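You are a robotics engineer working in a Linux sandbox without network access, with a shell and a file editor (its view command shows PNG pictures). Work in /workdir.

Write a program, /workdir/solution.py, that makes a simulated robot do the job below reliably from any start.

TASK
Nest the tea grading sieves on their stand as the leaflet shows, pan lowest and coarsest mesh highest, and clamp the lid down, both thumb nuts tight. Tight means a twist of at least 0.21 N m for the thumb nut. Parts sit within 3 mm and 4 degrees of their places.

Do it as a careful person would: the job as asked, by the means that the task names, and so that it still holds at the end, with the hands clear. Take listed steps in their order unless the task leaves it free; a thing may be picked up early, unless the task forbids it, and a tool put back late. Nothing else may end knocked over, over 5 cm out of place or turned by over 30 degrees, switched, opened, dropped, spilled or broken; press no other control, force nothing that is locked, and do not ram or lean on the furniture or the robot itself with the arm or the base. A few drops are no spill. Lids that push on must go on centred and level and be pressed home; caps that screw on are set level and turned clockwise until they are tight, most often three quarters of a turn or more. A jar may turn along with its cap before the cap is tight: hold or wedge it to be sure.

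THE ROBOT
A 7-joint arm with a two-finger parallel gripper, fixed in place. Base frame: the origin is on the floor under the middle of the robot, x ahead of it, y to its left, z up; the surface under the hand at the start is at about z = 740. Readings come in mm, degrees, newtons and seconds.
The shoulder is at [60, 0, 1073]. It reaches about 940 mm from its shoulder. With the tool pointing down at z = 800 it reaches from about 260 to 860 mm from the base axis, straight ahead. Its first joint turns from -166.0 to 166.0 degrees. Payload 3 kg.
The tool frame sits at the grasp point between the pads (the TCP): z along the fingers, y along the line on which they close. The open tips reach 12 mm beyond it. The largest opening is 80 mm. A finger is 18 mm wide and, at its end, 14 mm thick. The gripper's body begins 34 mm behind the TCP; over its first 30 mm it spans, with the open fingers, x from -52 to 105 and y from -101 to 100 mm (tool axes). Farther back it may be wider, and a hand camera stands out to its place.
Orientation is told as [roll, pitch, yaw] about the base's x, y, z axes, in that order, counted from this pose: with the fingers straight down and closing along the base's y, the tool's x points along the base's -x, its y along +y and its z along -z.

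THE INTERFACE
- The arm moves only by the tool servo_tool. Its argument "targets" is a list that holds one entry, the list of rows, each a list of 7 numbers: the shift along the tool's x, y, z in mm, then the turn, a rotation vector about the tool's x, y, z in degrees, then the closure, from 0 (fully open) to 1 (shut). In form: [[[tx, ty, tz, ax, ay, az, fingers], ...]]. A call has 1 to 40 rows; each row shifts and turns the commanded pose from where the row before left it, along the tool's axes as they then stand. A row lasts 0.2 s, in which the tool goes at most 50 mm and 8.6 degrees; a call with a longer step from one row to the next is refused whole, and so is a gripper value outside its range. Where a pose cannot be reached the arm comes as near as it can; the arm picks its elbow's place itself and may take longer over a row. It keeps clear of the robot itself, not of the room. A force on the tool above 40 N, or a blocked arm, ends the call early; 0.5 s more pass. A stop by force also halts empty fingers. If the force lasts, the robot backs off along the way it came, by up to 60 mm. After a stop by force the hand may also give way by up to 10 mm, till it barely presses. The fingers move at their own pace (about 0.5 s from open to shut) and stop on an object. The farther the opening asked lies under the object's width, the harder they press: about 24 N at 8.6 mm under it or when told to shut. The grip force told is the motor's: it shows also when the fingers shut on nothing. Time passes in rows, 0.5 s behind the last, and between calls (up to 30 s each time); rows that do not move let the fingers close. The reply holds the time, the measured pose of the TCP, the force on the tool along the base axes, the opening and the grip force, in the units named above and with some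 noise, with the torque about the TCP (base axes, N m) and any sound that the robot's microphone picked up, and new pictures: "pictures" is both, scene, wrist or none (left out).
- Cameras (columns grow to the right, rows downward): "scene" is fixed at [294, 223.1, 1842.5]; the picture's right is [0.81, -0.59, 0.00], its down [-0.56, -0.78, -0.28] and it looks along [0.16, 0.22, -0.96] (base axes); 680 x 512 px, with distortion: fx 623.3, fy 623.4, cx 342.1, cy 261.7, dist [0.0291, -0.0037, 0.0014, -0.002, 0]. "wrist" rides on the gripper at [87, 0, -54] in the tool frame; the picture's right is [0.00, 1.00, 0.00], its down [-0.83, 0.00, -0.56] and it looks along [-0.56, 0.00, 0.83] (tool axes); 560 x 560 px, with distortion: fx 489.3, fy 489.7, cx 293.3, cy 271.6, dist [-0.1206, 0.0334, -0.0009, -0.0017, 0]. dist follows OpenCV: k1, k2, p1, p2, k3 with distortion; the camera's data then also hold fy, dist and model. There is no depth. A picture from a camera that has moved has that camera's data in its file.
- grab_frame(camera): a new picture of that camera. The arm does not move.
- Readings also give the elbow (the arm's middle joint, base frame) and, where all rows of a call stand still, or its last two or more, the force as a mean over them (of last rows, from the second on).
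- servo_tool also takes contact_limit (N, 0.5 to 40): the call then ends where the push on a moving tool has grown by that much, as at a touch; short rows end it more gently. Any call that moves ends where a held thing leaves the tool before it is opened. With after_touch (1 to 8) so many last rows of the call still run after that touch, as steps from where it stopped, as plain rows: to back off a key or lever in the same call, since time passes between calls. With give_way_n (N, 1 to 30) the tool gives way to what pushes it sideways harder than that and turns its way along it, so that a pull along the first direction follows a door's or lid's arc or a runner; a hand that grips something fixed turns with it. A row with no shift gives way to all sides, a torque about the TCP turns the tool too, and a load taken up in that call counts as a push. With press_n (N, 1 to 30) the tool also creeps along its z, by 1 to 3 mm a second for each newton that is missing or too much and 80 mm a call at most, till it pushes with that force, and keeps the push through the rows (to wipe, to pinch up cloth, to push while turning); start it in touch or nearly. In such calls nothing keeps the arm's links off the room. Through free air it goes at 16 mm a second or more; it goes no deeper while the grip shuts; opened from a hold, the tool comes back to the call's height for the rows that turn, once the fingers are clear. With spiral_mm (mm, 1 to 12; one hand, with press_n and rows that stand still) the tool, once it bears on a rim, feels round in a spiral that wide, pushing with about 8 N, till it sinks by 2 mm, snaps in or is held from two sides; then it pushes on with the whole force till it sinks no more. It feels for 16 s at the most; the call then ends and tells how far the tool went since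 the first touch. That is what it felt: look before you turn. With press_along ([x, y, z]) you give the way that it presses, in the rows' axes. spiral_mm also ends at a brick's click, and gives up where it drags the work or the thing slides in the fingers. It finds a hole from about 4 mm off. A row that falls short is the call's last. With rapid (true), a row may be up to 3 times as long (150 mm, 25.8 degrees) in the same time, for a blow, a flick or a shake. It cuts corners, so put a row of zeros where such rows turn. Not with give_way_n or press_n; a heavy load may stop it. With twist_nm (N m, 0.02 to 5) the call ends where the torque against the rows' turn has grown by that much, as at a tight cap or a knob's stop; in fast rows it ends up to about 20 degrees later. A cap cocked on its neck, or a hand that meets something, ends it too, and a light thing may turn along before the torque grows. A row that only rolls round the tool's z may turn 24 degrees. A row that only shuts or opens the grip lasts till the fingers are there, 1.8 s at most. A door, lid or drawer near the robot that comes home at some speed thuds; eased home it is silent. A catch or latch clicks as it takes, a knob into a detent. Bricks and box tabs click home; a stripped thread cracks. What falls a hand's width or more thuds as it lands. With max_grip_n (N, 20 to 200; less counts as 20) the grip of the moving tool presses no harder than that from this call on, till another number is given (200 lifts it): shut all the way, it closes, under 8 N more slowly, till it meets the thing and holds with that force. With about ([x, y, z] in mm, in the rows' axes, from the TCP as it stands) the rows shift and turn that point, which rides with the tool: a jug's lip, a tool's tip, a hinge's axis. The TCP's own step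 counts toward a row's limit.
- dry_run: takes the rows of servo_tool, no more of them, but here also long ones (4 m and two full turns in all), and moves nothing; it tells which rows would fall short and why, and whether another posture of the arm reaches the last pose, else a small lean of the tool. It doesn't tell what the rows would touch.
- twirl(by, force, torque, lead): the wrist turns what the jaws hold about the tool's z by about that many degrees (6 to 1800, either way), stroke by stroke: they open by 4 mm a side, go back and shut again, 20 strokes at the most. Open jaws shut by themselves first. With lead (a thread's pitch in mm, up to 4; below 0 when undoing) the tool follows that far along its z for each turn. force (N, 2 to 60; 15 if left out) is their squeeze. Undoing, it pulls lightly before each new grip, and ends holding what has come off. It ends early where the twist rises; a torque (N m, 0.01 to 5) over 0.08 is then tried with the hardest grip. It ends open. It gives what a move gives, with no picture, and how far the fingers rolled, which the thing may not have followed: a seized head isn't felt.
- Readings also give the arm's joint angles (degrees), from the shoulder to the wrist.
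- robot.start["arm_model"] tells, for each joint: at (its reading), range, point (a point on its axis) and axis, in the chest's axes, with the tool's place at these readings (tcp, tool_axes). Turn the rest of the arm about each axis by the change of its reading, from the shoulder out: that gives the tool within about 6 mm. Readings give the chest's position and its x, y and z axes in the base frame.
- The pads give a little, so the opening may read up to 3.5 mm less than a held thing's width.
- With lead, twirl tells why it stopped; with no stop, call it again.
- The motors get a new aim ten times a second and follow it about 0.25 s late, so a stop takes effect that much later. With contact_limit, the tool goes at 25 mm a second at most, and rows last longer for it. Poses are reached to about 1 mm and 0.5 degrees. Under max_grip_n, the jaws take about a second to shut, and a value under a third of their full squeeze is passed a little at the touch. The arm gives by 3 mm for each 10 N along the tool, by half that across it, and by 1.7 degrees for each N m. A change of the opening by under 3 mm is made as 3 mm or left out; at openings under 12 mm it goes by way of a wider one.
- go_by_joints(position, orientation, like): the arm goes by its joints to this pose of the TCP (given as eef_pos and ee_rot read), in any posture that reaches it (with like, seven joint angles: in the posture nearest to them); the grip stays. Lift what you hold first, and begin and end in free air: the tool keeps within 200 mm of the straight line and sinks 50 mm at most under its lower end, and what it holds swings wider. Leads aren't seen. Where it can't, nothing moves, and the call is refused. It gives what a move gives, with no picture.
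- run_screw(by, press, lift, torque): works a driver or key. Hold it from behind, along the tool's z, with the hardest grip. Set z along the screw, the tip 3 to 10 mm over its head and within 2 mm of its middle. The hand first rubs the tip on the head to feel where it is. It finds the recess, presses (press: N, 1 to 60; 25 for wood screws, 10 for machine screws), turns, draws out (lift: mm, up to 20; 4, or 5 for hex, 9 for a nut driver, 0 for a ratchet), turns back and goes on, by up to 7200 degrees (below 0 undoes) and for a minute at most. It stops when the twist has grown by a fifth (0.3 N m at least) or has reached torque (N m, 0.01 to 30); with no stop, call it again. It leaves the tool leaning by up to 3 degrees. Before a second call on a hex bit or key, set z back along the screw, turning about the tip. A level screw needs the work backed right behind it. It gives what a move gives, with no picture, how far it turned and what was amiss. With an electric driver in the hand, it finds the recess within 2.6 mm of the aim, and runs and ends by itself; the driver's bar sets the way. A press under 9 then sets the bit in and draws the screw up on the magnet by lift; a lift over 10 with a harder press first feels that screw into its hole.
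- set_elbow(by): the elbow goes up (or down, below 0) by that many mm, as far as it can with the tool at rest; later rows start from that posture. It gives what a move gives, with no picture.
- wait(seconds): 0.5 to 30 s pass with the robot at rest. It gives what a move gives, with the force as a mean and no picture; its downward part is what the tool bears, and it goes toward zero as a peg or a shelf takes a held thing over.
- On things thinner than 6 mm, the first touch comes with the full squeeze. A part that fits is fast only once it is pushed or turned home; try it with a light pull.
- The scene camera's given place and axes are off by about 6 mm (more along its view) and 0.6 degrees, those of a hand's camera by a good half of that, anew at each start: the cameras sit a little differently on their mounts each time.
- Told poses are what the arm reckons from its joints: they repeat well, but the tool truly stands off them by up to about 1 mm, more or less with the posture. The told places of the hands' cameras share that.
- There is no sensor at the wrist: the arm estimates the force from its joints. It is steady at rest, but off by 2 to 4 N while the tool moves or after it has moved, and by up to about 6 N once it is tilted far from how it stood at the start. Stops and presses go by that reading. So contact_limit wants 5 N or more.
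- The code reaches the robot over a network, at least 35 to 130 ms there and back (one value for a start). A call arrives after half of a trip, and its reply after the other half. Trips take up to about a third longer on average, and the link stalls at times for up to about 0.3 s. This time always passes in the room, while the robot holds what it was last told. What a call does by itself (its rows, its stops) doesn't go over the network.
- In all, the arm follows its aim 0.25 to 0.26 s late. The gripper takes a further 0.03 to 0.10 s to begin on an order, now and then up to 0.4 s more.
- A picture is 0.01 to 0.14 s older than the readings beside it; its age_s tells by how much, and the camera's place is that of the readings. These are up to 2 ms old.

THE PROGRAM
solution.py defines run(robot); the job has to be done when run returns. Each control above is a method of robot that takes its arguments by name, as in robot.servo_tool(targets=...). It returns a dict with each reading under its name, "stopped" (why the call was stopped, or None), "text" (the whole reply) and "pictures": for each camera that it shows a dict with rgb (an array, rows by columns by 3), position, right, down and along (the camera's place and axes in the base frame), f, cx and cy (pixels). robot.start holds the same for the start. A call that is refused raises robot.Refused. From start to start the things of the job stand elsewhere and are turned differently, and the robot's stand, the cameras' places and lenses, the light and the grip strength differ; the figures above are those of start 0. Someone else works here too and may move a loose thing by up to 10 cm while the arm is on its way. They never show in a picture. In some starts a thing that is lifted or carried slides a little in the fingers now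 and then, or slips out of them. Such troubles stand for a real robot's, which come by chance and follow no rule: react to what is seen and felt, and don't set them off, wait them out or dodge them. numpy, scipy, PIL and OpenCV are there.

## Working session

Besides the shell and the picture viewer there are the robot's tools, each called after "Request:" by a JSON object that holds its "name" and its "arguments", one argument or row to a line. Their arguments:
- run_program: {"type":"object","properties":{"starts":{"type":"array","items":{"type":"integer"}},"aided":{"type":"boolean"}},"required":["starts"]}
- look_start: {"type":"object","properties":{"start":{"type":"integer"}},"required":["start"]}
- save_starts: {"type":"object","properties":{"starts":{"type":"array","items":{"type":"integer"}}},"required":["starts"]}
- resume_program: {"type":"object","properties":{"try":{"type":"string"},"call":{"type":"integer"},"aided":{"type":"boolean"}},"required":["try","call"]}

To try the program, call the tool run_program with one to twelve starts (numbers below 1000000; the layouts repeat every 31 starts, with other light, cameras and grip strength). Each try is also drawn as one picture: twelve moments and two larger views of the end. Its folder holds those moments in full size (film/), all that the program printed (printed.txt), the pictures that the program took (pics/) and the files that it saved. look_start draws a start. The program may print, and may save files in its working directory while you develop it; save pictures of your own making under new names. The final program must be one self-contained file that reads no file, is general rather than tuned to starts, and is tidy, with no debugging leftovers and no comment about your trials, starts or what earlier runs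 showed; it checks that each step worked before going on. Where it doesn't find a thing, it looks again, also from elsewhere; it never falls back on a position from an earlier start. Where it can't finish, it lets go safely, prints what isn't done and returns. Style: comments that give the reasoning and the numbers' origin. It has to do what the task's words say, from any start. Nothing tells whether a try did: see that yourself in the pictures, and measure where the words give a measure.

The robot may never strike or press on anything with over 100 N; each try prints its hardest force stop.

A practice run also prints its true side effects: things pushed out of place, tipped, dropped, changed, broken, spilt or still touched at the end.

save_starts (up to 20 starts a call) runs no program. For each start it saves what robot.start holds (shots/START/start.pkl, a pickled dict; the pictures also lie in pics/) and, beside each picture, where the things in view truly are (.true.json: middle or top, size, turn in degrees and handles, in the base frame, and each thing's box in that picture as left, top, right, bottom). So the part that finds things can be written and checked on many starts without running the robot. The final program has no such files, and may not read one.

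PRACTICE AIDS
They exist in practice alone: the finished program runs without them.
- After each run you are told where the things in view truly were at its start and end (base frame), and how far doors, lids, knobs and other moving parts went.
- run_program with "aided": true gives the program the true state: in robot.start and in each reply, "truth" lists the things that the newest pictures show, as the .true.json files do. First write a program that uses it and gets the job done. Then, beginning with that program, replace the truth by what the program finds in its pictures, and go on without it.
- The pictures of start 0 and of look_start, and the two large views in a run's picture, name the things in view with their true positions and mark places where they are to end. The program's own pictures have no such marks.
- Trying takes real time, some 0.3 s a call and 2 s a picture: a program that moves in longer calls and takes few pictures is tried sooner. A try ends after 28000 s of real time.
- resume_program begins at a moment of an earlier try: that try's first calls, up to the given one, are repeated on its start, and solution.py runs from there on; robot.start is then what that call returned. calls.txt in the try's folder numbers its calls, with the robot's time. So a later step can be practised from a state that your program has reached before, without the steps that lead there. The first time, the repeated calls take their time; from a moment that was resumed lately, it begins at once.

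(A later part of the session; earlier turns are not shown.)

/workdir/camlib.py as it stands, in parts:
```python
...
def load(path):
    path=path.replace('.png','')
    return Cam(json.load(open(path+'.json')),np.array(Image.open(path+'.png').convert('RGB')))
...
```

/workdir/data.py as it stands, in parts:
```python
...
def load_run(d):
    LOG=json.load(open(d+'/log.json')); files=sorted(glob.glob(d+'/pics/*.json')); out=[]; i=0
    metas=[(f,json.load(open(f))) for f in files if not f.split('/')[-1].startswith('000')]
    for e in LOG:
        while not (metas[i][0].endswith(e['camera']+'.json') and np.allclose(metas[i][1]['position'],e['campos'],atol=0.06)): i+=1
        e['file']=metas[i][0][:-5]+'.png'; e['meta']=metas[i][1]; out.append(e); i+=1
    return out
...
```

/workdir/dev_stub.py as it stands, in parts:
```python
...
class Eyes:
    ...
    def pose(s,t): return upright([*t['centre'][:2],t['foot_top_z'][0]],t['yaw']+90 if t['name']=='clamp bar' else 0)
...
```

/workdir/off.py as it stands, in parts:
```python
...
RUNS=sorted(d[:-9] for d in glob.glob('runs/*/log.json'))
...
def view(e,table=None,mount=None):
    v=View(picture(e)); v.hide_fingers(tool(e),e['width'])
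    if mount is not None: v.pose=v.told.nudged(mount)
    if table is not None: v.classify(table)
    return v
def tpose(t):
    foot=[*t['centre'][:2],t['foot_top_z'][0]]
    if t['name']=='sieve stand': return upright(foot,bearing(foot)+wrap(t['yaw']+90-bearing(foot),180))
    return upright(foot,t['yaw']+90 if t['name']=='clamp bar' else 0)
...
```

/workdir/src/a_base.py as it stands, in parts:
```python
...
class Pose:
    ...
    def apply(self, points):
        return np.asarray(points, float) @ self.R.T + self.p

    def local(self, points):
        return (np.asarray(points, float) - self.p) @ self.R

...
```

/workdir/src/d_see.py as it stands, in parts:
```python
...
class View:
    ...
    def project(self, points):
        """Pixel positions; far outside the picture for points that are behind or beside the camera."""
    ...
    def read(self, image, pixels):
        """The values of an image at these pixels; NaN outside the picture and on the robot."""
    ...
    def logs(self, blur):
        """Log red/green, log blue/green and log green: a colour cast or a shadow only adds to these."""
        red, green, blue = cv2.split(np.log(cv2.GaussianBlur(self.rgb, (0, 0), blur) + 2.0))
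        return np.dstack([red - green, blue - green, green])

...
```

```bash
cd /workdir && cat off.py data.py t_cal.py t_det.py offplan.py sheet.py
```

```text
import sys,time,pickle,json,glob
from data import *
exec(''.join(open(f).read() for f in sorted(glob.glob('src/[a-e]_*.py'))))
np.set_printoptions(precision=2,suppress=True,linewidth=200)
KIND={'brass pan':'pan','sieve lid':'lid','thumb nut':'nut','clamp bar':'bar'}
RUNS=sorted(d[:-9] for d in glob.glob('runs/*/log.json'))
def tool(e): return Pose(e['p'],e['R'])
def view(e,table=None,mount=None):
    v=View(picture(e)); v.hide_fingers(tool(e),e['width'])
    if mount is not None: v.pose=v.told.nudged(mount)
    if table is not None: v.classify(table)
    return v
def tpose(t):
    foot=[*t['centre'][:2],t['foot_top_z'][0]]
    if t['name']=='sieve stand': return upright(foot,bearing(foot)+wrap(t['yaw']+90-bearing(foot),180))
    return upright(foot,t['yaw']+90 if t['name']=='clamp bar' else 0)
def draw(v,pose,model,k=1,reach=3):
    im=cv2.resize(v.rgb.astype(np.uint8),None,fx=k,fy=k,interpolation=cv2.INTER_CUBIC)
    P,px,n,f,num=find_edges(v,pose,model(pose.local(v.pose.p)),reach)
    for u,x in zip(px,f): cv2.circle(im,tuple(int(round((c+.5)*k-.5)) for c in u),1,(0,255,0) if abs(x)<1.5 else (255,0,0),-1)
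    return im[...,::-1]
class Dims:
    """regress residuals on radial and upward shifts of each edge"""
    def __init__(s): s.d={}
    def add(s,v,pose,model,reach=3):
        edges=model(pose.local(v.pose.p))
        for e in edges:
            if not len(e.points): continue
            P,px,n,f,num=find_edges(v,pose,[e],reach)
            if not len(P): continue
            keep=v.inside(v.project(pose.apply(e.points)),4.0); al=e.along[keep]
            rad=e.out[keep] if abs(al[0,2])>.5 else np.cross(al,UP)
            J=np.stack([((v.project(pose.apply(P+.1*d))-px)*n).sum(1)/.1 for d in (rad,UP)],1)
            s.d.setdefault(e.tag,[]).append(np.c_[J,f])
    def show(s):
        for k,l in s.d.items():
            A=np.vstack(l); g=~np.isnan(A[:,2]); J,f=A[g,:2],A[g,2]; x=np.zeros(2)
            for sc in (3,2,1,.7,.7):
                w=1/(1+((f-J@x)/sc)**2)**2; H=(J.T*w)@J+np.eye(2)*3; x=np.linalg.solve(H,(J.T*w)@f)
            r=f-J@x; print(f'{k:16s} n={len(A):6d} found {g.mean():.2f} within1 {(abs(r)<1).sum()/len(A):.2f} mad {np.median(abs(r)):.2f} bias {np.median(f):.2f}px  dr,dz={x} +-{3*np.sqrt(np.diag(np.linalg.inv(H)))}')
import json,glob,numpy as np
from PIL import Image
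def load_run(d):
    LOG=json.load(open(d+'/log.json')); files=sorted(glob.glob(d+'/pics/*.json')); out=[]; i=0
    metas=[(f,json.load(open(f))) for f in files if not f.split('/')[-1].startswith('000')]
    for e in LOG:
        while not (metas[i][0].endswith(e['camera']+'.json') and np.allclose(metas[i][1]['position'],e['campos'],atol=0.06)): i+=1
        e['file']=metas[i][0][:-5]+'.png'; e['meta']=metas[i][1]; out.append(e); i+=1
    return out
def picture(e):
    p=dict(e['meta']); p['rgb']=np.array(Image.open(e['file']).convert('RGB')); return p
from off import *
D=Dims(); CAL={}
for d in RUNS:
    L=load_run(d); S=[e for e in L if e['tag'].endswith('survey') and e['camera']=='wrist']
    st=tpose([t for e in S for t in e['truth'] if t['name']=='sieve stand'][0]); t0=time.time()
    V=[view(e) for e in S]; tabs=np.array([table_colour(v,REACHABLE) for v in V]); tab=np.median(tabs,0)
    for v in V: v.classify(tab)
    def arrange(x,V=V):
        for v in V: v.pose=v.told.nudged(x[:6])
        pose=st@upright([x[6],x[7],0],x[8])
        return [(v,pose,stand_edges) for v in V]
    sp=[4,4,4,.5,.5,.5,20,20,5]
    x,q,n=fit(arrange,sp,(14,8,4,3,2,2),[0,0,0,0,0,0,3,-3,1])
    xs=[fit(lambda x:arrange(x,W),sp,(3,2,2),x)[0]-x for W in ([V[i] for i in (0,2,3)],[V[i] for i in (1,4,5)])]
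    print(d,x,round(q,2),n,f'{time.time()-t0:.1f}s','\n    halves',xs[0],xs[1],'table',tab,tabs.std(0))
    for v,pose,m in arrange(x): D.add(v,pose,m)
    CAL[d]=dict(mount=x[:6],table=tab,stand=(pose.p,pose.R))
cv2.imwrite('v/s.png',np.hstack([draw(V[i],pose,stand_edges,2)[:750,150:850] for i in (0,4)]))
D.show(); pickle.dump(CAL,open('cal.pkl','wb'))
import sys,time,pickle,json
from offplan import setup
exec(''.join(open(f'src/{f}.py').read() for f in ('a_base','b_arm','c_plan','d_see')))
np.set_printoptions(precision=2,suppress=True)
for s in map(int,sys.argv[1:]):
    st=pickle.load(open(f'shots/{s}/start.pkl','rb')); room=setup(s); kin=Kinematics(st); t0=time.time()
    v=View(st['pictures']['scene']); v.hide(arm_spheres(kin,st['joint angles']))
    P=grid(np.arange(-200,1000,15),np.arange(-950,950,15),[TABLE]); r=np.hypot(P[:,0]-60,P[:,1]); P=P[(r>300)&(r<850)]
    v.classify(table_colour(v,P)); out=f'{s}:'; im=np.array(st['pictures']['scene']['rgb']); im[v.open==0]//=2
    for kind in PATTERNS:
        f=detect(v,kind,(-200,-950),(1000,950))
        T=[room.stand] if kind=='stand' else [p.pose for n,p in room.parts.items() if n.split()[0]==kind or kind=='sieve' and n in RINGS[1:]]
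        out+=f' | {kind} {len(f)}/{len(T)}'
        for sc,p in f:
            t=min(T,key=lambda t:gap(t.p,p.p)); d=gap(t.p,p.p); out+=f' {sc:.2f}:{d:.0f}'+('!' if d>15 else '')+(f'/{wrap(p.yaw-t.yaw,180):.0f}' if kind in('stand','bar') else '')
            for u in v.project(p.apply(PATTERNS[kind][2][0][2])): cv2.circle(im,tuple(int(x) for x in u),1,(0,255,0),-1)
    lf=detect_leaflet(v,room.stand)
    if lf:
        out+=f' | leaf {lf[0]:.2f} {room.stand.local(lf[1].p)[:2].round()} {wrap(lf[1].yaw-room.stand.yaw):.0f}'
        for u in v.project(lf[1].apply(np.vstack([board([0,LEAFLET_LENGTH],np.linspace(-210,210,30)),board(np.linspace(0,LEAFLET_LENGTH,30),[-210,210])]))): cv2.circle(im,tuple(int(x) for x in u),1,(255,0,0),-1)
    else: out+=' | NO LEAF'
    cv2.imwrite(f'v/det{s}.png',im[...,::-1]); print(out,f'{time.time()-t0:.1f}s',flush=True)
import sys,time,pickle
from tr import things
exec(''.join(open(f'src/{f}.py').read() for f in ('a_base','b_arm','c_plan','d_see')))
np.set_printoptions(precision=0,suppress=True)
KIND={'brass pan':'pan','sieve lid':'lid','thumb nut':'nut','clamp bar':'bar'}
def named(room,n): return [p for p in room.parts if p.name==n][0]
def setup(s,leaf=False):
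    st=pickle.load(open(f'shots/{s}/start.pkl','rb')); room=Room(Kinematics(st)); T=things(s)
    for t in T:
        foot=[*t['centre'][:2],t['foot_top_z'][0]]; n=t['name']
        if n=='sieve stand':
            room.stand=upright(foot,bearing(foot)+wrap(t['yaw']+90-bearing(foot),180))
        elif n=='clamp bar':
            room.parts+=[Part('bar',upright(foot,t['yaw']+90)),Part('rest',upright(at_height(foot,TABLE),t['yaw']+90))]
        elif n in('bar rest','leaflet'): pass
        else:
            p=Part(KIND.get(n,'sieve'),upright(foot)); p.name=KIND.get(n,n); room.parts.append(p)
    if leaf:
        v=View(st['pictures']['scene']); v.hide(arm_spheres(room.kin,st['joint angles']))
        P=grid(np.arange(-200,1000,15),np.arange(-950,950,15),[TABLE]); r=np.hypot(P[:,0]-60,P[:,1]); P=P[(r>300)&(r<850)]
        v.classify(table_colour(v,P)); f=detect(v,'stand',(-200,-950),(1000,950))
        if f: v.pose=v.pose.shifted(room.stand.p-f[0][1].p)
        room.leaflet=detect_leaflet(v,room.stand)[1]
    return room
if __name__=='__main__':
  for s in map(int,sys.argv[1:]):
    room=setup(s,True); t0=time.time(); out=f'{s}:'
    bar=named(room,'bar'); g=room.best(room.bar_grips(bar,(0,15,-15,30,-30,50,-50)),room.cloud(bar)); out+=f' bar {g and round(room.way_clearance(room.column(g.pose),46,room.cloud(bar)))}'
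    room.parts.remove(bar)
    def go(part,g,foot,roll,op):
        cloud=room.cloud(part); n=part.name
        if g is None: return f' | {n} NONE'
        pl=room.best(room.placings(part,g.held,foot,roll if roll is not None else room.kin.roll(g.pose),g.opening),cloud)
        out=f' | {n[:3]} t{g.pose.tilt:.0f} c{room.way_clearance(room.column(g.pose),g.opening,cloud):.0f} q{room.kin.roll(g.pose):.0f}'
        if pl is None: return out+' NOPLACE'
        out+=f'>{room.kin.roll(pl.pose):.0f} c{room.way_clearance(room.column(pl.pose),g.opening,cloud):.0f}'
        try:
            w=room.carry(room.above(g.pose,g.pose.p[2]+44),pl.pose,part,g.held,op); out+='' if max(p.p[2] for p in w)<1000 else ' HIGH'
        except Trouble: out+=' NOWAY'
        return out
    for lev,n in enumerate(STACK):
        part=named(room,n); cloud=room.cloud(part)
        g=room.best(room.ring_grips(part) if n!='lid' else room.round_grips(part,26,62,-45),cloud)
        out+=go(part,g,room.seat(lev).shifted(UP*(SKIRT+6)),None,3 if n!='lid' else 42); part.pose=room.seat(lev)
    room.parts.append(Part('bar',room.stand.shifted(UP*188)))
    for side,part in zip((-1,1),[p for p in room.parts if p.kind=='nut']):
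        g=room.best(room.round_grips(part,16,52,-45),room.cloud(part)); out+=go(part,g,room.stud(side).shifted(UP*8),None,30); part.pose=room.stud(side).shifted(-UP*21)
    print(out,f'{time.time()-t0:.0f}s',flush=True)
import sys
from PIL import Image
def sheet(files,out,cols=3,scale=1):
    ims=[Image.open(f).convert('RGB') for f in files]
    w=max(i.width for i in ims);h=max(i.height for i in ims)
    rows=(len(ims)+cols-1)//cols
    im=Image.new('RGB',(w*min(cols,len(ims)),h*rows))
    for k,i in enumerate(ims): im.paste(i,(w*(k%cols),h*(k//cols)))
    if scale!=1: im=im.resize((int(im.width*scale),int(im.height*scale)),Image.LANCZOS)
    im.save(out)
if __name__=='__main__':
    sheet(sys.argv[4:],sys.argv[1],int(sys.argv[2]),float(sys.argv[3]))
```

```bash
cd /workdir && python3 -c "
from data import *
L=load_run('runs/013_start42')
for i,e in enumerate(L): print(i,e['tag'],e['camera'],e['part'],e['file'].split('/')[-1],round(e['p'][2]),e['width'])
print(L[10]['truth'][0])
print(L[10]['meta'])
"
```

```text
0 survey/overview scene  003_scene.png 1130 80.1
1 survey wrist  005_wrist.png 1090 80.1
2 survey wrist  008_wrist.png 1090 80.1
3 survey wrist  010_wrist.png 1090 80.1
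4 survey wrist  013_wrist.png 1090 80.1
5 survey wrist  015_wrist.png 1090 80.1
6 survey wrist  018_wrist.png 1090 80.1
7 persist/g/clear_bar/find/look_at wrist bar 021_wrist.png 1070 80.1
8 persist/g/clear_bar/pick wrist bar 026_wrist.png 906 45.8
9 persist/g/clear_bar/pick wrist bar 028_wrist.png 806 45.8
10 persist/g/clear_bar/pick/in_hand wrist bar 036_wrist.png 810 26.9
11 persist/g/clear_bar/set_aside/g/put/in_hand wrist bar 038_wrist.png 765 26.9
12 persist/g/stack/find/look_at wrist pan 046_wrist.png 1070 46.2
13 persist/g/stack/pick wrist pan 051_wrist.png 904 22.0
14 persist/g/stack/pick wrist pan 053_wrist.png 804 22.0
15 persist wrist pan 054_wrist.png 804 22.0
16 persist wrist pan 057_wrist.png 1070 22.0
17 persist/g/stack/find/look_at wrist pan 059_wrist.png 1070 22.0
18 persist/g/stack/pick wrist pan 064_wrist.png 906 22.0
19 persist/g/stack/pick wrist pan 066_wrist.png 806 22.0
20 persist/g/stack/pick/in_hand wrist pan 073_wrist.png 810 2.8
21 persist/g/stack/g/put/in_hand wrist pan 076_wrist.png 796 2.8
22 persist/g/stack wrist pan 084_wrist.png 913 21.7
23 persist/g/stack/find/look_at wrist blue sieve 088_wrist.png 1070 21.7
24 persist/g/stack/pick wrist blue sieve 092_wrist.png 904 21.7
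25 persist/g/stack/pick wrist blue sieve 095_wrist.png 804 21.7
26 persist/g/stack/pick/in_hand wrist blue sieve 102_wrist.png 807 2.8
27 persist/g/stack/g/put/in_hand wrist blue sieve 105_wrist.png 817 2.8
28 persist/g/stack wrist blue sieve 110_wrist.png 934 21.7
29 persist/g/stack/find/look_at wrist green sieve 114_wrist.png 1070 21.7
30 persist/g/stack/pick wrist green sieve 119_wrist.png 904 21.7
31 persist/g/stack/pick wrist green sieve 121_wrist.png 804 21.7
32 persist/g/stack/pick/in_hand wrist green sieve 128_wrist.png 808 3.1
33 persist/g/stack/g/put/in_hand wrist green sieve 130_wrist.png 842 3.1
34 persist/g/stack wrist green sieve 136_wrist.png 958 22.0
35 persist/g/stack/find/look_at wrist yellow sieve 139_wrist.png 1070 22.0
36 persist/g/stack/pick wrist yellow sieve 144_wrist.png 904 22.0
37 persist/g/stack/pick wrist yellow sieve 146_wrist.png 804 22.0
38 persist/g/stack/pick/in_hand wrist yellow sieve 153_wrist.png 808 3.1
39 persist/g/stack/g/put/in_hand wrist yellow sieve 156_wrist.png 865 3.1
40 persist/g/stack wrist yellow sieve 164_wrist.png 983 22.0
41 persist/g/stack/find/look_at wrist orange sieve 168_wrist.png 1070 22.0
42 persist/g/stack/pick wrist orange sieve 173_wrist.png 904 22.0
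43 persist/g/stack/pick wrist orange sieve 175_wrist.png 804 22.0
44 persist/g/stack/pick/in_hand wrist orange sieve 181_wrist.png 807 2.8
45 persist/g/stack/g/put/in_hand wrist orange sieve 184_wrist.png 889 2.8
46 persist/g/stack wrist orange sieve 189_wrist.png 1006 21.7
47 persist/g/stack/find/look_at wrist red sieve 193_wrist.png 1070 21.7
48 persist/g/stack/pick wrist red sieve 197_wrist.png 904 21.7
49 persist/g/stack/pick wrist red sieve 199_wrist.png 804 21.7
50 persist/g/stack/pick/in_hand wrist red sieve 209_wrist.png 808 2.8
51 persist/g/stack/g/put/in_hand wrist red sieve 211_wrist.png 913 2.8
52 persist/g/stack wrist red sieve 217_wrist.png 1030 21.7
53 persist/g/stack/find/look_at wrist lid 220_wrist.png 1070 21.7
54 persist/g/stack/pick wrist lid 225_wrist.png 905 61.6
55 persist/g/stack/pick wrist lid 227_wrist.png 805 61.6
56 persist/g/stack/pick/in_hand wrist lid 233_wrist.png 809 40.9
57 persist/g/stack/g/put/in_hand wrist lid 236_wrist.png 938 40.9
58 persist/g/stack wrist lid 243_wrist.png 1055 61.9
59 persist/g/fit_bar/find/look_at wrist bar 246_wrist.png 1070 61.9
60 persist/g/fit_bar/pick wrist bar 251_wrist.png 893 45.8
61 persist/g/fit_bar/pick wrist bar 253_wrist.png 793 45.8
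62 persist/g/fit_bar/pick/in_hand wrist bar 259_wrist.png 798 26.9
63 persist/g/fit_bar/g/put/in_hand wrist bar 262_wrist.png 978 26.9
64 persist/g/fit_bar wrist bar 267_wrist.png 1072 46.2
65 persist/g/fit_nut/find/look_at wrist nut 269_wrist.png 1070 46.2
66 persist/g/fit_nut/pick wrist nut 274_wrist.png 896 52.1
67 persist/g/fit_nut/pick wrist nut 276_wrist.png 796 52.1
68 persist/g/fit_nut/pick/in_hand wrist nut 282_wrist.png 800 31.1
69 persist/g/fit_nut/g/put/in_hand wrist nut 284_wrist.png 982 31.1
70 persist/g/fit_nut wrist nut 293_wrist.png 1031 51.8
71 persist/g/fit_nut/find/look_at wrist nut 296_wrist.png 1070 51.8
72 persist/g/fit_nut/pick wrist nut 300_wrist.png 897 51.8
73 persist/g/fit_nut/pick wrist nut 303_wrist.png 795 51.8
74 persist/g/fit_nut/pick/in_hand wrist nut 310_wrist.png 800 31.5
75 persist/g/fit_nut/g/put/in_hand wrist nut 312_wrist.png 983 31.5
76 persist/g/fit_nut wrist nut 321_wrist.png 1032 52.5
{'name': 'sieve stand', 'centre': [621.0, -140.0, 849.0], 'size': [210.0, 136.0, 219.0], 'yaw': -80.0, 'tilt': 0, 'foot_top_z': [740.0, 959.0]}
{'position': [477.7, -85.5, 863.9], 'right': [0.9987, 0.0508, 0.0003], 'down': [0.0419, -0.8259, 0.5623], 'along': [0.0289, -0.5616, -0.8269], 'f': 489.3, 'cx': 293.3, 'cy': 271.6, 'fy': 489.7, 'dist': [-0.1206, 0.0334, -0.0009, -0.0017, 0], 'model': 'radial', 'age_s': 0.044}
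```

View /workdir/start0/pics/000_scene.png

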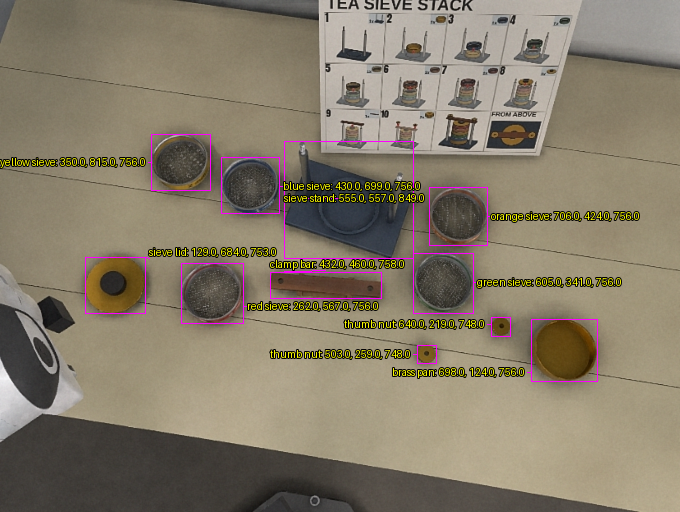

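```bash
cd /workdir && P=runs/013_start42/pics && python3 sheet.py v/s.png 3 0.9 $P/114_wrist.png $P/119_wrist.png $P/121_wrist.png $P/128_wrist.png $P/130_wrist.png $P/136_wrist.png
```

```text
(no output)
```

View /workdir/v/s.png

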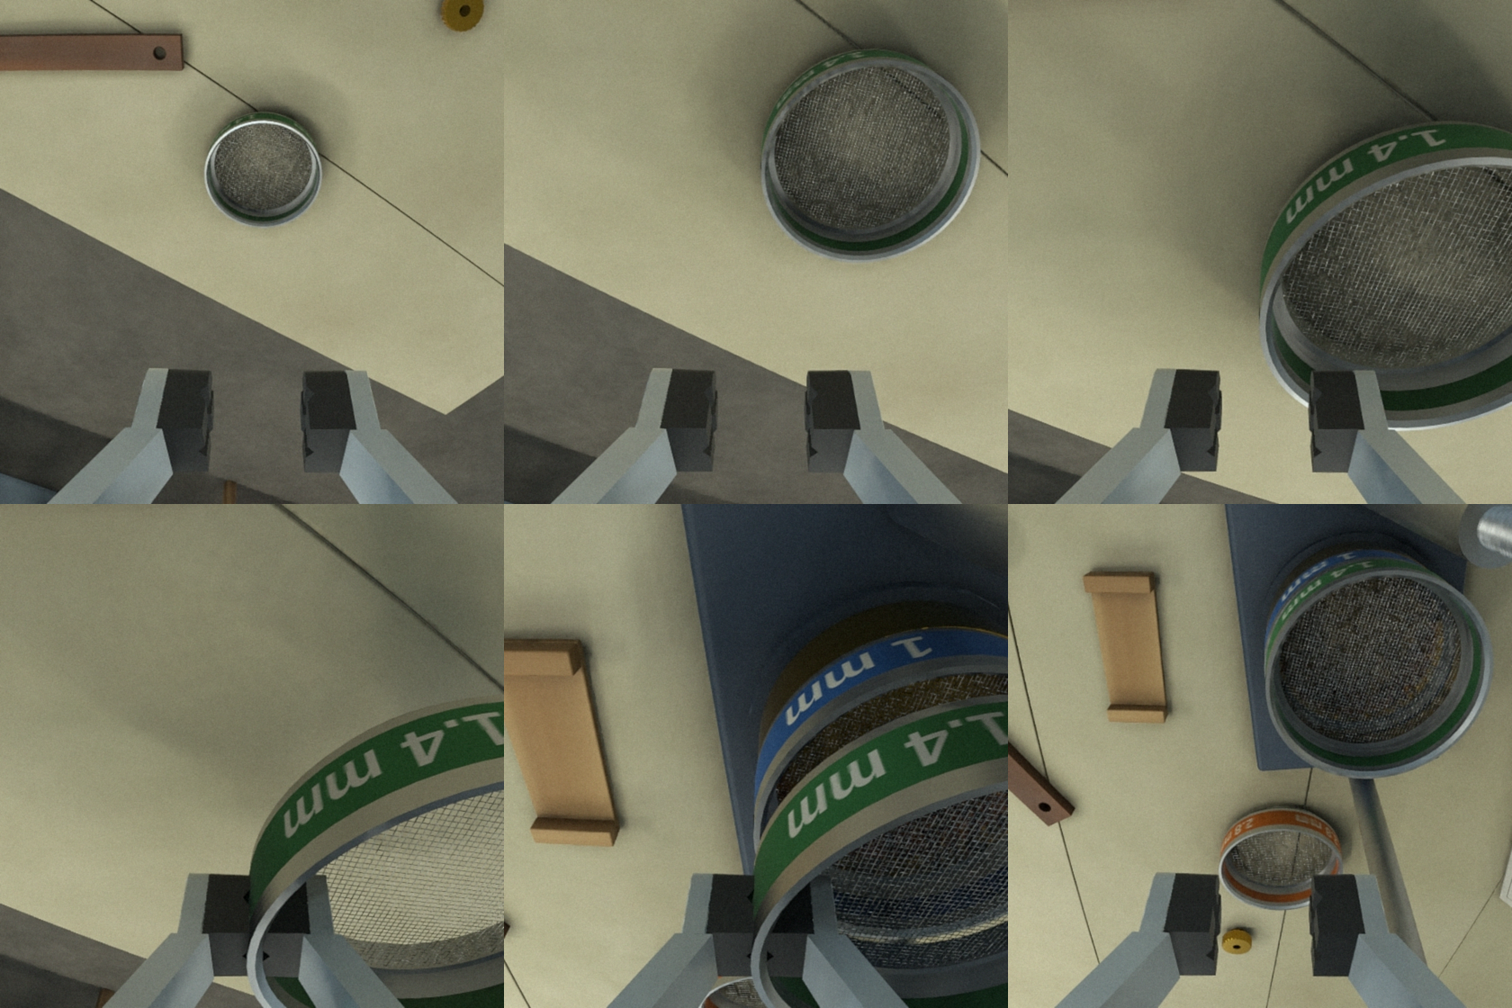

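```bash
cd /workdir && P=runs/013_start42/pics && python3 sheet.py v/s.png 4 0.72 $P/064_wrist.png $P/073_wrist.png $P/076_wrist.png $P/084_wrist.png $P/225_wrist.png $P/233_wrist.png $P/236_wrist.png $P/243_wrist.png $P/251_wrist.png $P/259_wrist.png $P/262_wrist.png $P/267_wrist.png $P/276_wrist.png $P/282_wrist.png $P/284_wrist.png $P/293_wrist.png
```

```text
(no output)
```

View /workdir/v/s.png

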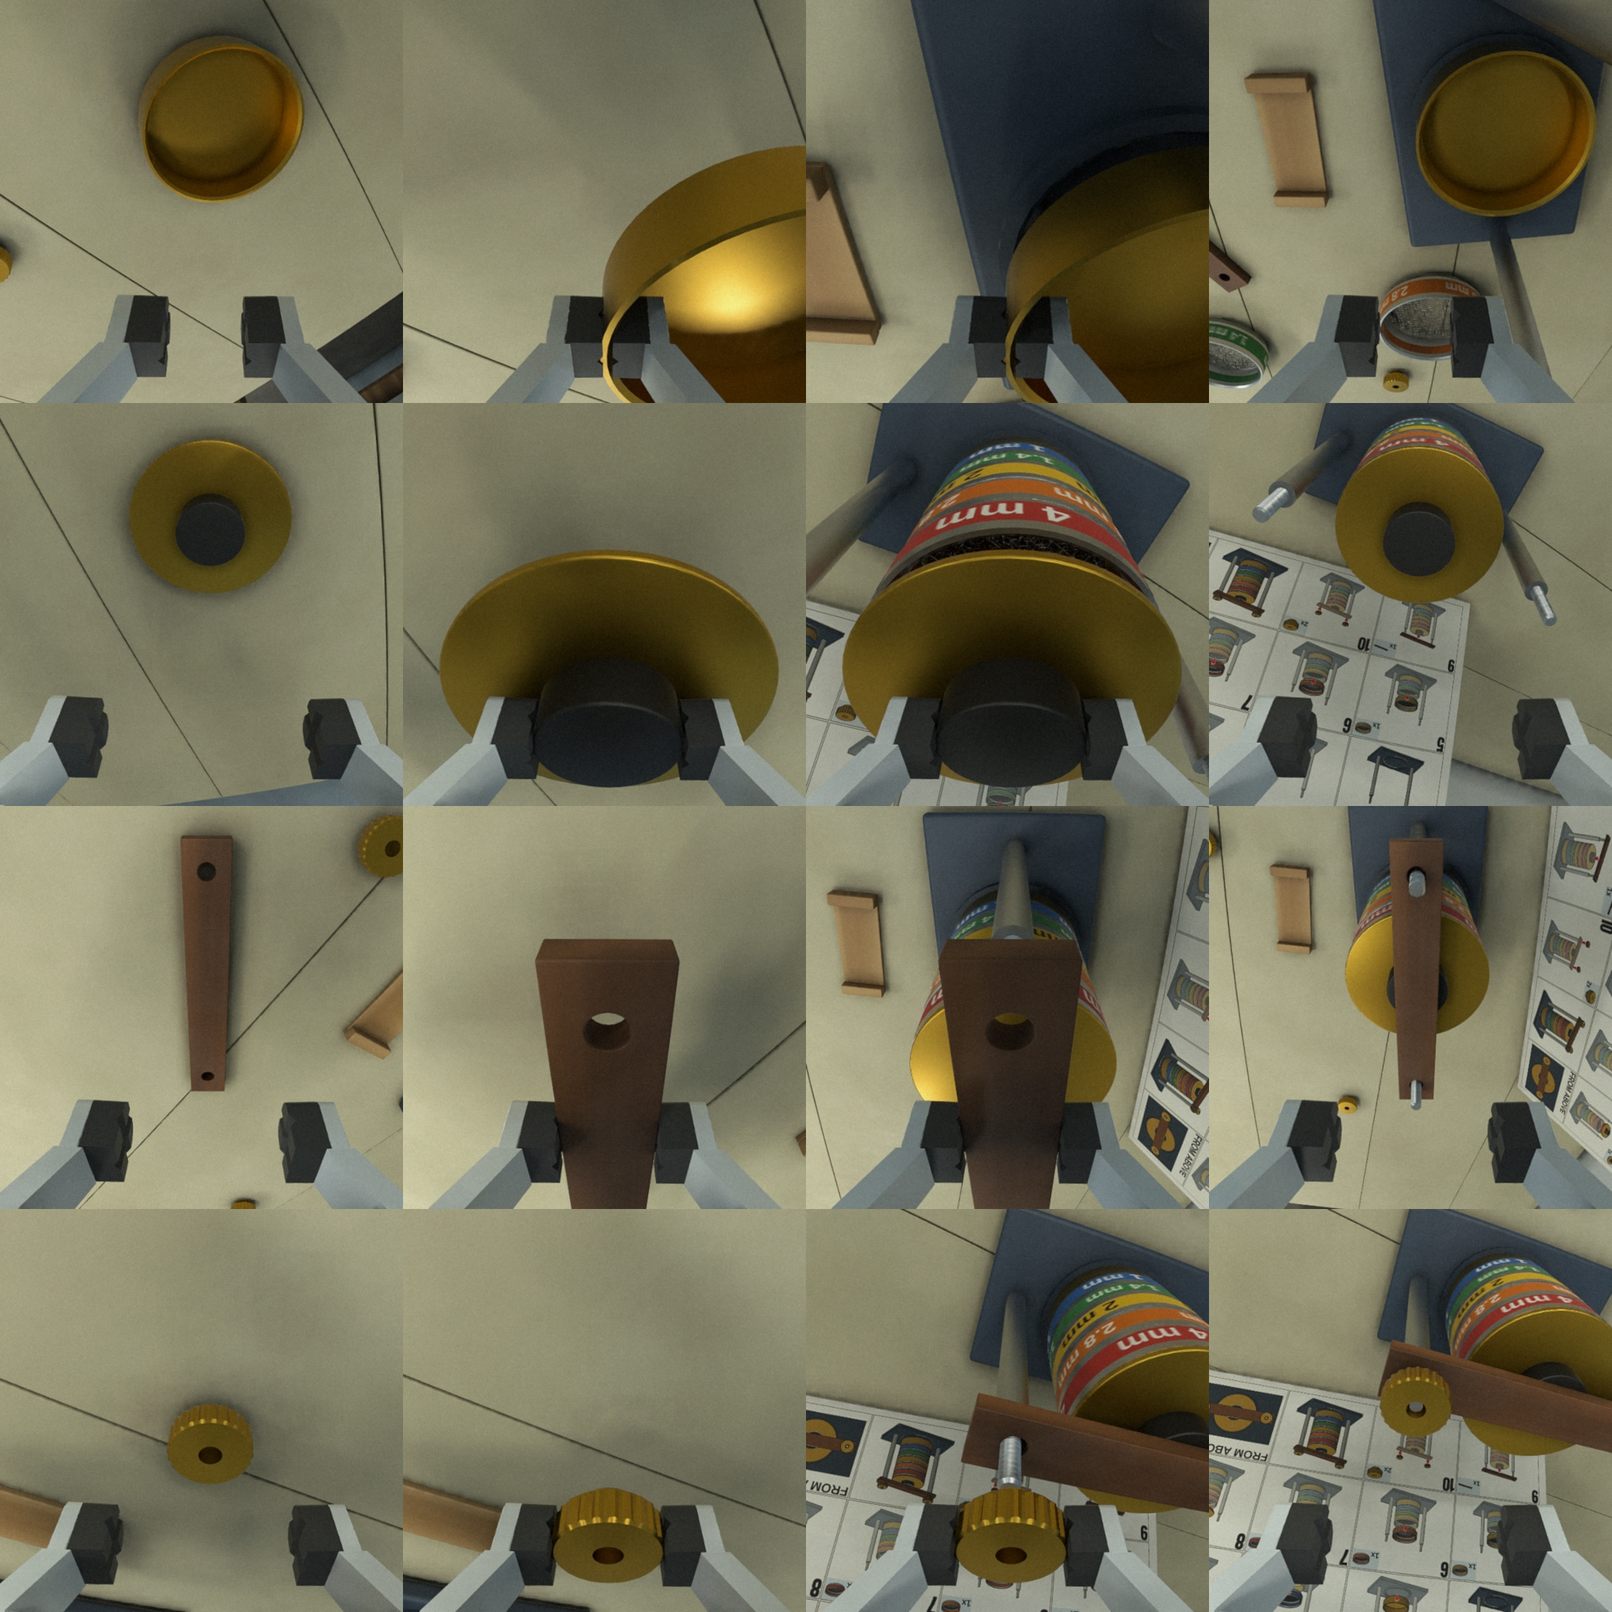

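```bash
cd /workdir && cat > t_col.py <<'E'
from off import *
CAL=pickle.load(open('cal.pkl','rb')); out={}
for d in RUNS:
    c=CAL[d]
    for e in load_run(d):
        if e['camera']!='wrist' or not e['part'].endswith('sieve'): continue
        v=view(e,None,c['mount']); lg=v.logs(1.0)-np.float32(c['table'])
        for t in e['truth']:
            if t['name']!=e['part']: continue
            p=tpose(t); eye=p.local(v.pose.p)
            for nm,ed in (('out',arc(eye,52,19,'near')),('in',arc(eye,49.5,21,(48,32)))):
                x=v.read(lg,v.project(p.apply(ed.points))); x=x[~np.isnan(x[:,0])]
                if len(x)>5: out.setdefault((t['name'],nm),[]).append(np.median(x,0))
for k in sorted(out):
    a=np.array(out[k]); print(k,len(a),'med',np.median(a,0),'5%',np.percentile(a,5,0),'95%',np.percentile(a,95,0),'hue',np.percentile(np.degrees(np.arctan2(a[:,1],a[:,0])),[3,50,97]))
for d in RUNS: print(d,CAL[d]['table'])
E
python3 t_col.py
```

```text
('blue sieve', 'in') 54 med [-0.18  0.39 -1.15] 5% [-0.41  0.15 -1.75] 95% [-0.04  0.62 -0.81] hue [106.59 115.65 124.67]
('blue sieve', 'out') 54 med [-0.31  0.48 -0.85] 5% [-0.58  0.17 -1.13] 95% [-0.06  0.65 -0.55] hue [101.54 121.75 132.44]
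('green sieve', 'in') 45 med [-0.26 -0.09 -1.05] 5% [-0.55 -0.33 -1.39] 95% [-0.06  0.19 -0.77] hue [-176.37 -154.76  161.25]
('green sieve', 'out') 47 med [-0.38 -0.22 -0.66] 5% [-0.65 -0.4  -0.93] 95% [-0.18 -0.05 -0.51] hue [-170.07 -149.47 -144.37]
('orange sieve', 'in') 52 med [ 0.37 -0.17 -1.  ] 5% [ 0.06 -0.61 -1.51] 95% [ 0.58  0.09 -0.67] hue [-47.02 -26.82  69.29]
('orange sieve', 'out') 54 med [ 0.45 -0.33 -0.62] 5% [ 0.21 -0.86 -1.  ] 95% [ 0.61 -0.07 -0.37] hue [-55.75 -37.45 -17.07]
('red sieve', 'in') 42 med [ 0.36  0.08 -1.21] 5% [ 0.01 -0.01 -1.71] 95% [ 0.8   0.18 -0.66] hue [-4.17 16.13 83.88]
('red sieve', 'out') 42 med [ 0.59  0.04 -1.06] 5% [ 0.2  -0.03 -1.36] 95% [ 1.04  0.11 -0.63] hue [-2.63  3.37 25.41]
('yellow sieve', 'in') 40 med [ 0.12 -0.37 -0.81] 5% [-0.04 -0.99 -1.15] 95% [ 0.2   0.12 -0.62] hue [-79.47 -72.36 112.14]
('yellow sieve', 'out') 42 med [ 0.17 -0.69 -0.5 ] 5% [ 0.03 -1.34 -0.7 ] 95% [ 0.22 -0.16 -0.29] hue [-81.53 -76.25 -70.27]
runs/012_start40 [ 0.08 -0.23  5.16]
runs/013_start41 [ 0.08 -0.16  5.14]
runs/013_start42 [ 0.01 -0.22  4.94]
runs/013_start43 [ 0.1  -0.24  4.97]
runs/013_start44 [ 0.08 -0.21  4.96]
runs/013_start45 [ 0.12 -0.27  4.93]
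runs/013_start46 [ 0.13 -0.26  4.88]
```

```bash
cd /workdir && cat > t_col.py <<'E'
from off import *
CAL=pickle.load(open('cal.pkl','rb')); out={}; low=[]
for d in RUNS:
    c=CAL[d]
    for e in load_run(d):
        if e['camera']!='wrist' or not e['part'].endswith('sieve'): continue
        v=view(e,None,c['mount']); lg=v.logs(1.0)-np.float32(c['table'])
        for t in e['truth']:
            if t['name']!=e['part']: continue
            p=tpose(t); eye=p.local(v.pose.p)
            for nm,ed in (('out',arc(eye,52,19,'near')),('in',arc(eye,49.5,21,(48,32)))):
                x=v.read(lg,v.project(p.apply(ed.points))); x=x[~np.isnan(x[:,0])]
                if len(x)>5:
                    m=np.median(x,0); out.setdefault((e['tag'].split('/',3)[-1],nm),[]).append(np.hypot(*m[:2]))
                    if np.hypot(*m[:2])<.22 and 'find' not in e['tag']: low.append((e['file'],nm,e['tag'],m))
for k in sorted(out):
    a=np.array(out[k]); print(k,len(a),np.percentile(a,[0,5,50,95]))
for l in low: print(l)
E
python3 t_col.py; python3 sheet.py v/s.png 4 0.6 $(python3 -c "
from off import *
for d in RUNS:
    print([e['file'] for e in load_run(d) if e['part']=='blue sieve' and e['tag'].endswith('stack/pick')][0])")
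```

```text
('find/look_at', 'in') 41 [0.18 0.21 0.32 0.49]
('find/look_at', 'out') 41 [0.2  0.23 0.33 0.54]
('g/put/in_hand', 'in') 32 [0.03 0.14 0.27 0.7 ]
('g/put/in_hand', 'out') 35 [0.54 0.69 0.87 1.23]
('persist', 'in') 11 [0.15 0.15 0.39 0.78]
('persist', 'out') 9 [0.01 0.05 0.41 0.72]
('pick', 'in') 81 [0.14 0.17 0.49 0.91]
('pick', 'out') 82 [0.01 0.18 0.53 0.86]
('pick/in_hand', 'in') 33 [0.03 0.04 0.13 0.63]
('pick/in_hand', 'out') 37 [0.02 0.38 0.84 1.28]
('stack', 'in') 35 [0.18 0.24 0.55 0.96]
('stack', 'out') 35 [0.15 0.17 0.41 0.69]
('runs/012_start40/pics/091_wrist.png', 'in', 'persist/g/stack/pick/in_hand', array([-0.04,  0.12, -0.7 ], dtype=float32))
('runs/012_start40/pics/119_wrist.png', 'in', 'persist/g/stack/pick/in_hand', array([-0.03,  0.07, -0.73], dtype=float32))
('runs/012_start40/pics/144_wrist.png', 'out', 'persist/g/stack/pick/in_hand', array([ 0.01, -0.04, -0.31], dtype=float32))
('runs/012_start40/pics/144_wrist.png', 'in', 'persist/g/stack/pick/in_hand', array([-0.01,  0.03, -0.63], dtype=float32))
('runs/012_start40/pics/147_wrist.png', 'in', 'persist/g/stack/g/put/in_hand', array([-0.04,  0.12, -1.02], dtype=float32))
('runs/012_start40/pics/188_wrist.png', 'out', 'persist/g/stack/pick', array([ 0.2 , -0.01, -0.67], dtype=float32))
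('runs/012_start40/pics/188_wrist.png', 'in', 'persist/g/stack/pick', array([ 0.19,  0.07, -0.84], dtype=float32))
('runs/012_start40/pics/197_wrist.png', 'in', 'persist/g/stack/pick/in_hand', array([ 0.01,  0.07, -0.63], dtype=float32))
('runs/012_start40/pics/199_wrist.png', 'in', 'persist/g/stack/g/put/in_hand', array([ 0.02,  0.15, -0.97], dtype=float32))
('runs/013_start41/pics/084_wrist.png', 'out', 'persist/g/stack/pick', array([-0.06,  0.18, -0.7 ], dtype=float32))
('runs/013_start41/pics/104_wrist.png', 'in', 'persist/g/stack/pick/in_hand', array([-0.05,  0.15, -0.44], dtype=float32))
('runs/013_start41/pics/123_wrist.png', 'out', 'persist/g/stack/pick', array([-0.21, -0.08, -0.66], dtype=float32))
('runs/013_start41/pics/132_wrist.png', 'in', 'persist/g/stack/pick/in_hand', array([-0.04,  0.09, -0.42], dtype=float32))
('runs/013_start41/pics/160_wrist.png', 'in', 'persist/g/stack/pick/in_hand', array([-0.03,  0.09, -0.66], dtype=float32))
('runs/013_start41/pics/163_wrist.png', 'in', 'persist/g/stack/g/put/in_hand', array([-0.08,  0.2 , -0.8 ], dtype=float32))
('runs/013_start41/pics/188_wrist.png', 'in', 'persist/g/stack/pick/in_hand', array([-0.02,  0.11, -0.47], dtype=float32))
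('runs/013_start41/pics/200_wrist.png', 'out', 'persist/g/stack/pick', array([ 0.19, -0.05, -0.83], dtype=float32))
('runs/013_start41/pics/200_wrist.png', 'in', 'persist/g/stack/pick', array([ 0.17,  0.01, -0.87], dtype=float32))
('runs/013_start41/pics/202_wrist.png', 'in', 'persist/g/stack/pick', array([ 0.13,  0.07, -0.71], dtype=float32))
('runs/013_start41/pics/209_wrist.png', 'in', 'persist/g/stack/pick/in_hand', array([ 0.01,  0.11, -0.67], dtype=float32))
('runs/013_start41/pics/211_wrist.png', 'in', 'persist/g/stack/g/put/in_hand', array([ 0.1 ,  0.12, -1.02], dtype=float32))
('runs/013_start41/pics/226_wrist.png', 'in', 'persist/g/stack/pick', array([ 0.09,  0.15, -0.82], dtype=float32))
('runs/013_start41/pics/233_wrist.png', 'in', 'persist/g/stack/pick/in_hand', array([ 0.01,  0.1 , -0.49], dtype=float32))
('runs/013_start41/pics/235_wrist.png', 'in', 'persist/g/stack/g/put/in_hand', array([ 0.01,  0.19, -0.76], dtype=float32))
('runs/013_start42/pics/119_wrist.png', 'out', 'persist/g/stack/pick', array([-0.19, -0.09, -0.72], dtype=float32))
('runs/013_start42/pics/128_wrist.png', 'in', 'persist/g/stack/pick/in_hand', array([-0.19, -0.07, -1.  ], dtype=float32))
('runs/013_start42/pics/156_wrist.png', 'in', 'persist/g/stack/g/put/in_hand', array([-0.1 ,  0.14, -1.14], dtype=float32))
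('runs/013_start42/pics/164_wrist.png', 'out', 'persist/g/stack', array([ 0.02, -0.16, -0.65], dtype=float32))
('runs/013_start42/pics/197_wrist.png', 'out', 'persist/g/stack/pick', array([ 0.17,  0.05, -1.09], dtype=float32))
('runs/013_start42/pics/199_wrist.png', 'in', 'persist/g/stack/pick', array([ 0.15,  0.12, -1.12], dtype=float32))
('runs/013_start43/pics/123_wrist.png', 'in', 'persist/g/stack/pick/in_hand', array([-0.12, -0.  , -1.09], dtype=float32))
('runs/013_start43/pics/140_wrist.png', 'out', 'persist/g/stack/pick', array([ 0.03, -0.08, -0.5 ], dtype=float32))
('runs/013_start43/pics/149_wrist.png', 'in', 'persist/g/stack/pick/in_hand', array([-0.01,  0.04, -0.74], dtype=float32))
('runs/013_start44/pics/217_wrist.png', 'out', 'persist/g/stack/pick/in_hand', array([ 0.01, -0.02, -0.39], dtype=float32))
('runs/013_start44/pics/217_wrist.png', 'in', 'persist/g/stack/pick/in_hand', array([ 0.02,  0.03, -0.57], dtype=float32))
('runs/013_start44/pics/219_wrist.png', 'in', 'persist/g/stack/g/put/in_hand', array([ 0.13,  0.07, -0.98], dtype=float32))
('runs/013_start44/pics/225_wrist.png', 'out', 'persist/g/stack', array([ 0.15,  0.01, -0.6 ], dtype=float32))
('runs/013_start44/pics/225_wrist.png', 'in', 'persist/g/stack', array([ 0.17,  0.06, -1.07], dtype=float32))
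('runs/013_start45/pics/085_wrist.png', 'out', 'persist/g/stack/pick', array([-0.05,  0.13, -0.49], dtype=float32))
('runs/013_start45/pics/087_wrist.png', 'out', 'persist/g/stack/pick', array([ 0.01, -0.  , -0.56], dtype=float32))
('runs/013_start45/pics/087_wrist.png', 'in', 'persist/g/stack/pick', array([-0.04,  0.16, -0.74], dtype=float32))
('runs/013_start45/pics/088_wrist.png', 'out', 'persist', array([-0.  ,  0.01, -0.54], dtype=float32))
('runs/013_start45/pics/088_wrist.png', 'in', 'persist', array([-0.04,  0.14, -0.93], dtype=float32))
('runs/013_start45/pics/110_wrist.png', 'in', 'persist/g/stack/pick/in_hand', array([-0.04,  0.12, -0.84], dtype=float32))
('runs/013_start45/pics/137_wrist.png', 'in', 'persist/g/stack/pick/in_hand', array([-0.05,  0.1 , -0.81], dtype=float32))
('runs/013_start45/pics/158_wrist.png', 'in', 'persist/g/stack/pick', array([ 0.05, -0.13, -0.88], dtype=float32))
('runs/013_start45/pics/164_wrist.png', 'in', 'persist/g/stack/pick/in_hand', array([ 0.04, -0.12, -0.96], dtype=float32))
('runs/013_start45/pics/167_wrist.png', 'in', 'persist/g/stack/g/put/in_hand', array([-0.01,  0.03, -1.21], dtype=float32))
('runs/013_start45/pics/191_wrist.png', 'in', 'persist/g/stack/pick/in_hand', array([ 0.08,  0.04, -0.84], dtype=float32))
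('runs/013_start45/pics/193_wrist.png', 'in', 'persist/g/stack/g/put/in_hand', array([ 0.13,  0.06, -1.35], dtype=float32))
('runs/013_start45/pics/219_wrist.png', 'in', 'persist/g/stack/pick/in_hand', array([ 0.01,  0.04, -0.65], dtype=float32))
('runs/013_start45/pics/222_wrist.png', 'in', 'persist/g/stack/g/put/in_hand', array([ 0.05,  0.16, -1.21], dtype=float32))
('runs/013_start45/pics/228_wrist.png', 'out', 'persist/g/stack', array([ 0.15,  0.09, -0.63], dtype=float32))
('runs/013_start46/pics/131_wrist.png', 'out', 'persist', array([-0.11, -0.03, -0.21], dtype=float32))
('runs/013_start46/pics/131_wrist.png', 'in', 'persist', array([-0.16, -0.01, -0.78], dtype=float32))
('runs/013_start46/pics/138_wrist.png', 'out', 'persist/g/stack/pick', array([-0.11, -0.07, -0.51], dtype=float32))
('runs/013_start46/pics/138_wrist.png', 'in', 'persist/g/stack/pick', array([-0.15,  0.01, -0.8 ], dtype=float32))
('runs/013_start46/pics/140_wrist.png', 'in', 'persist/g/stack/pick', array([-0.2 , -0.06, -0.89], dtype=float32))
```

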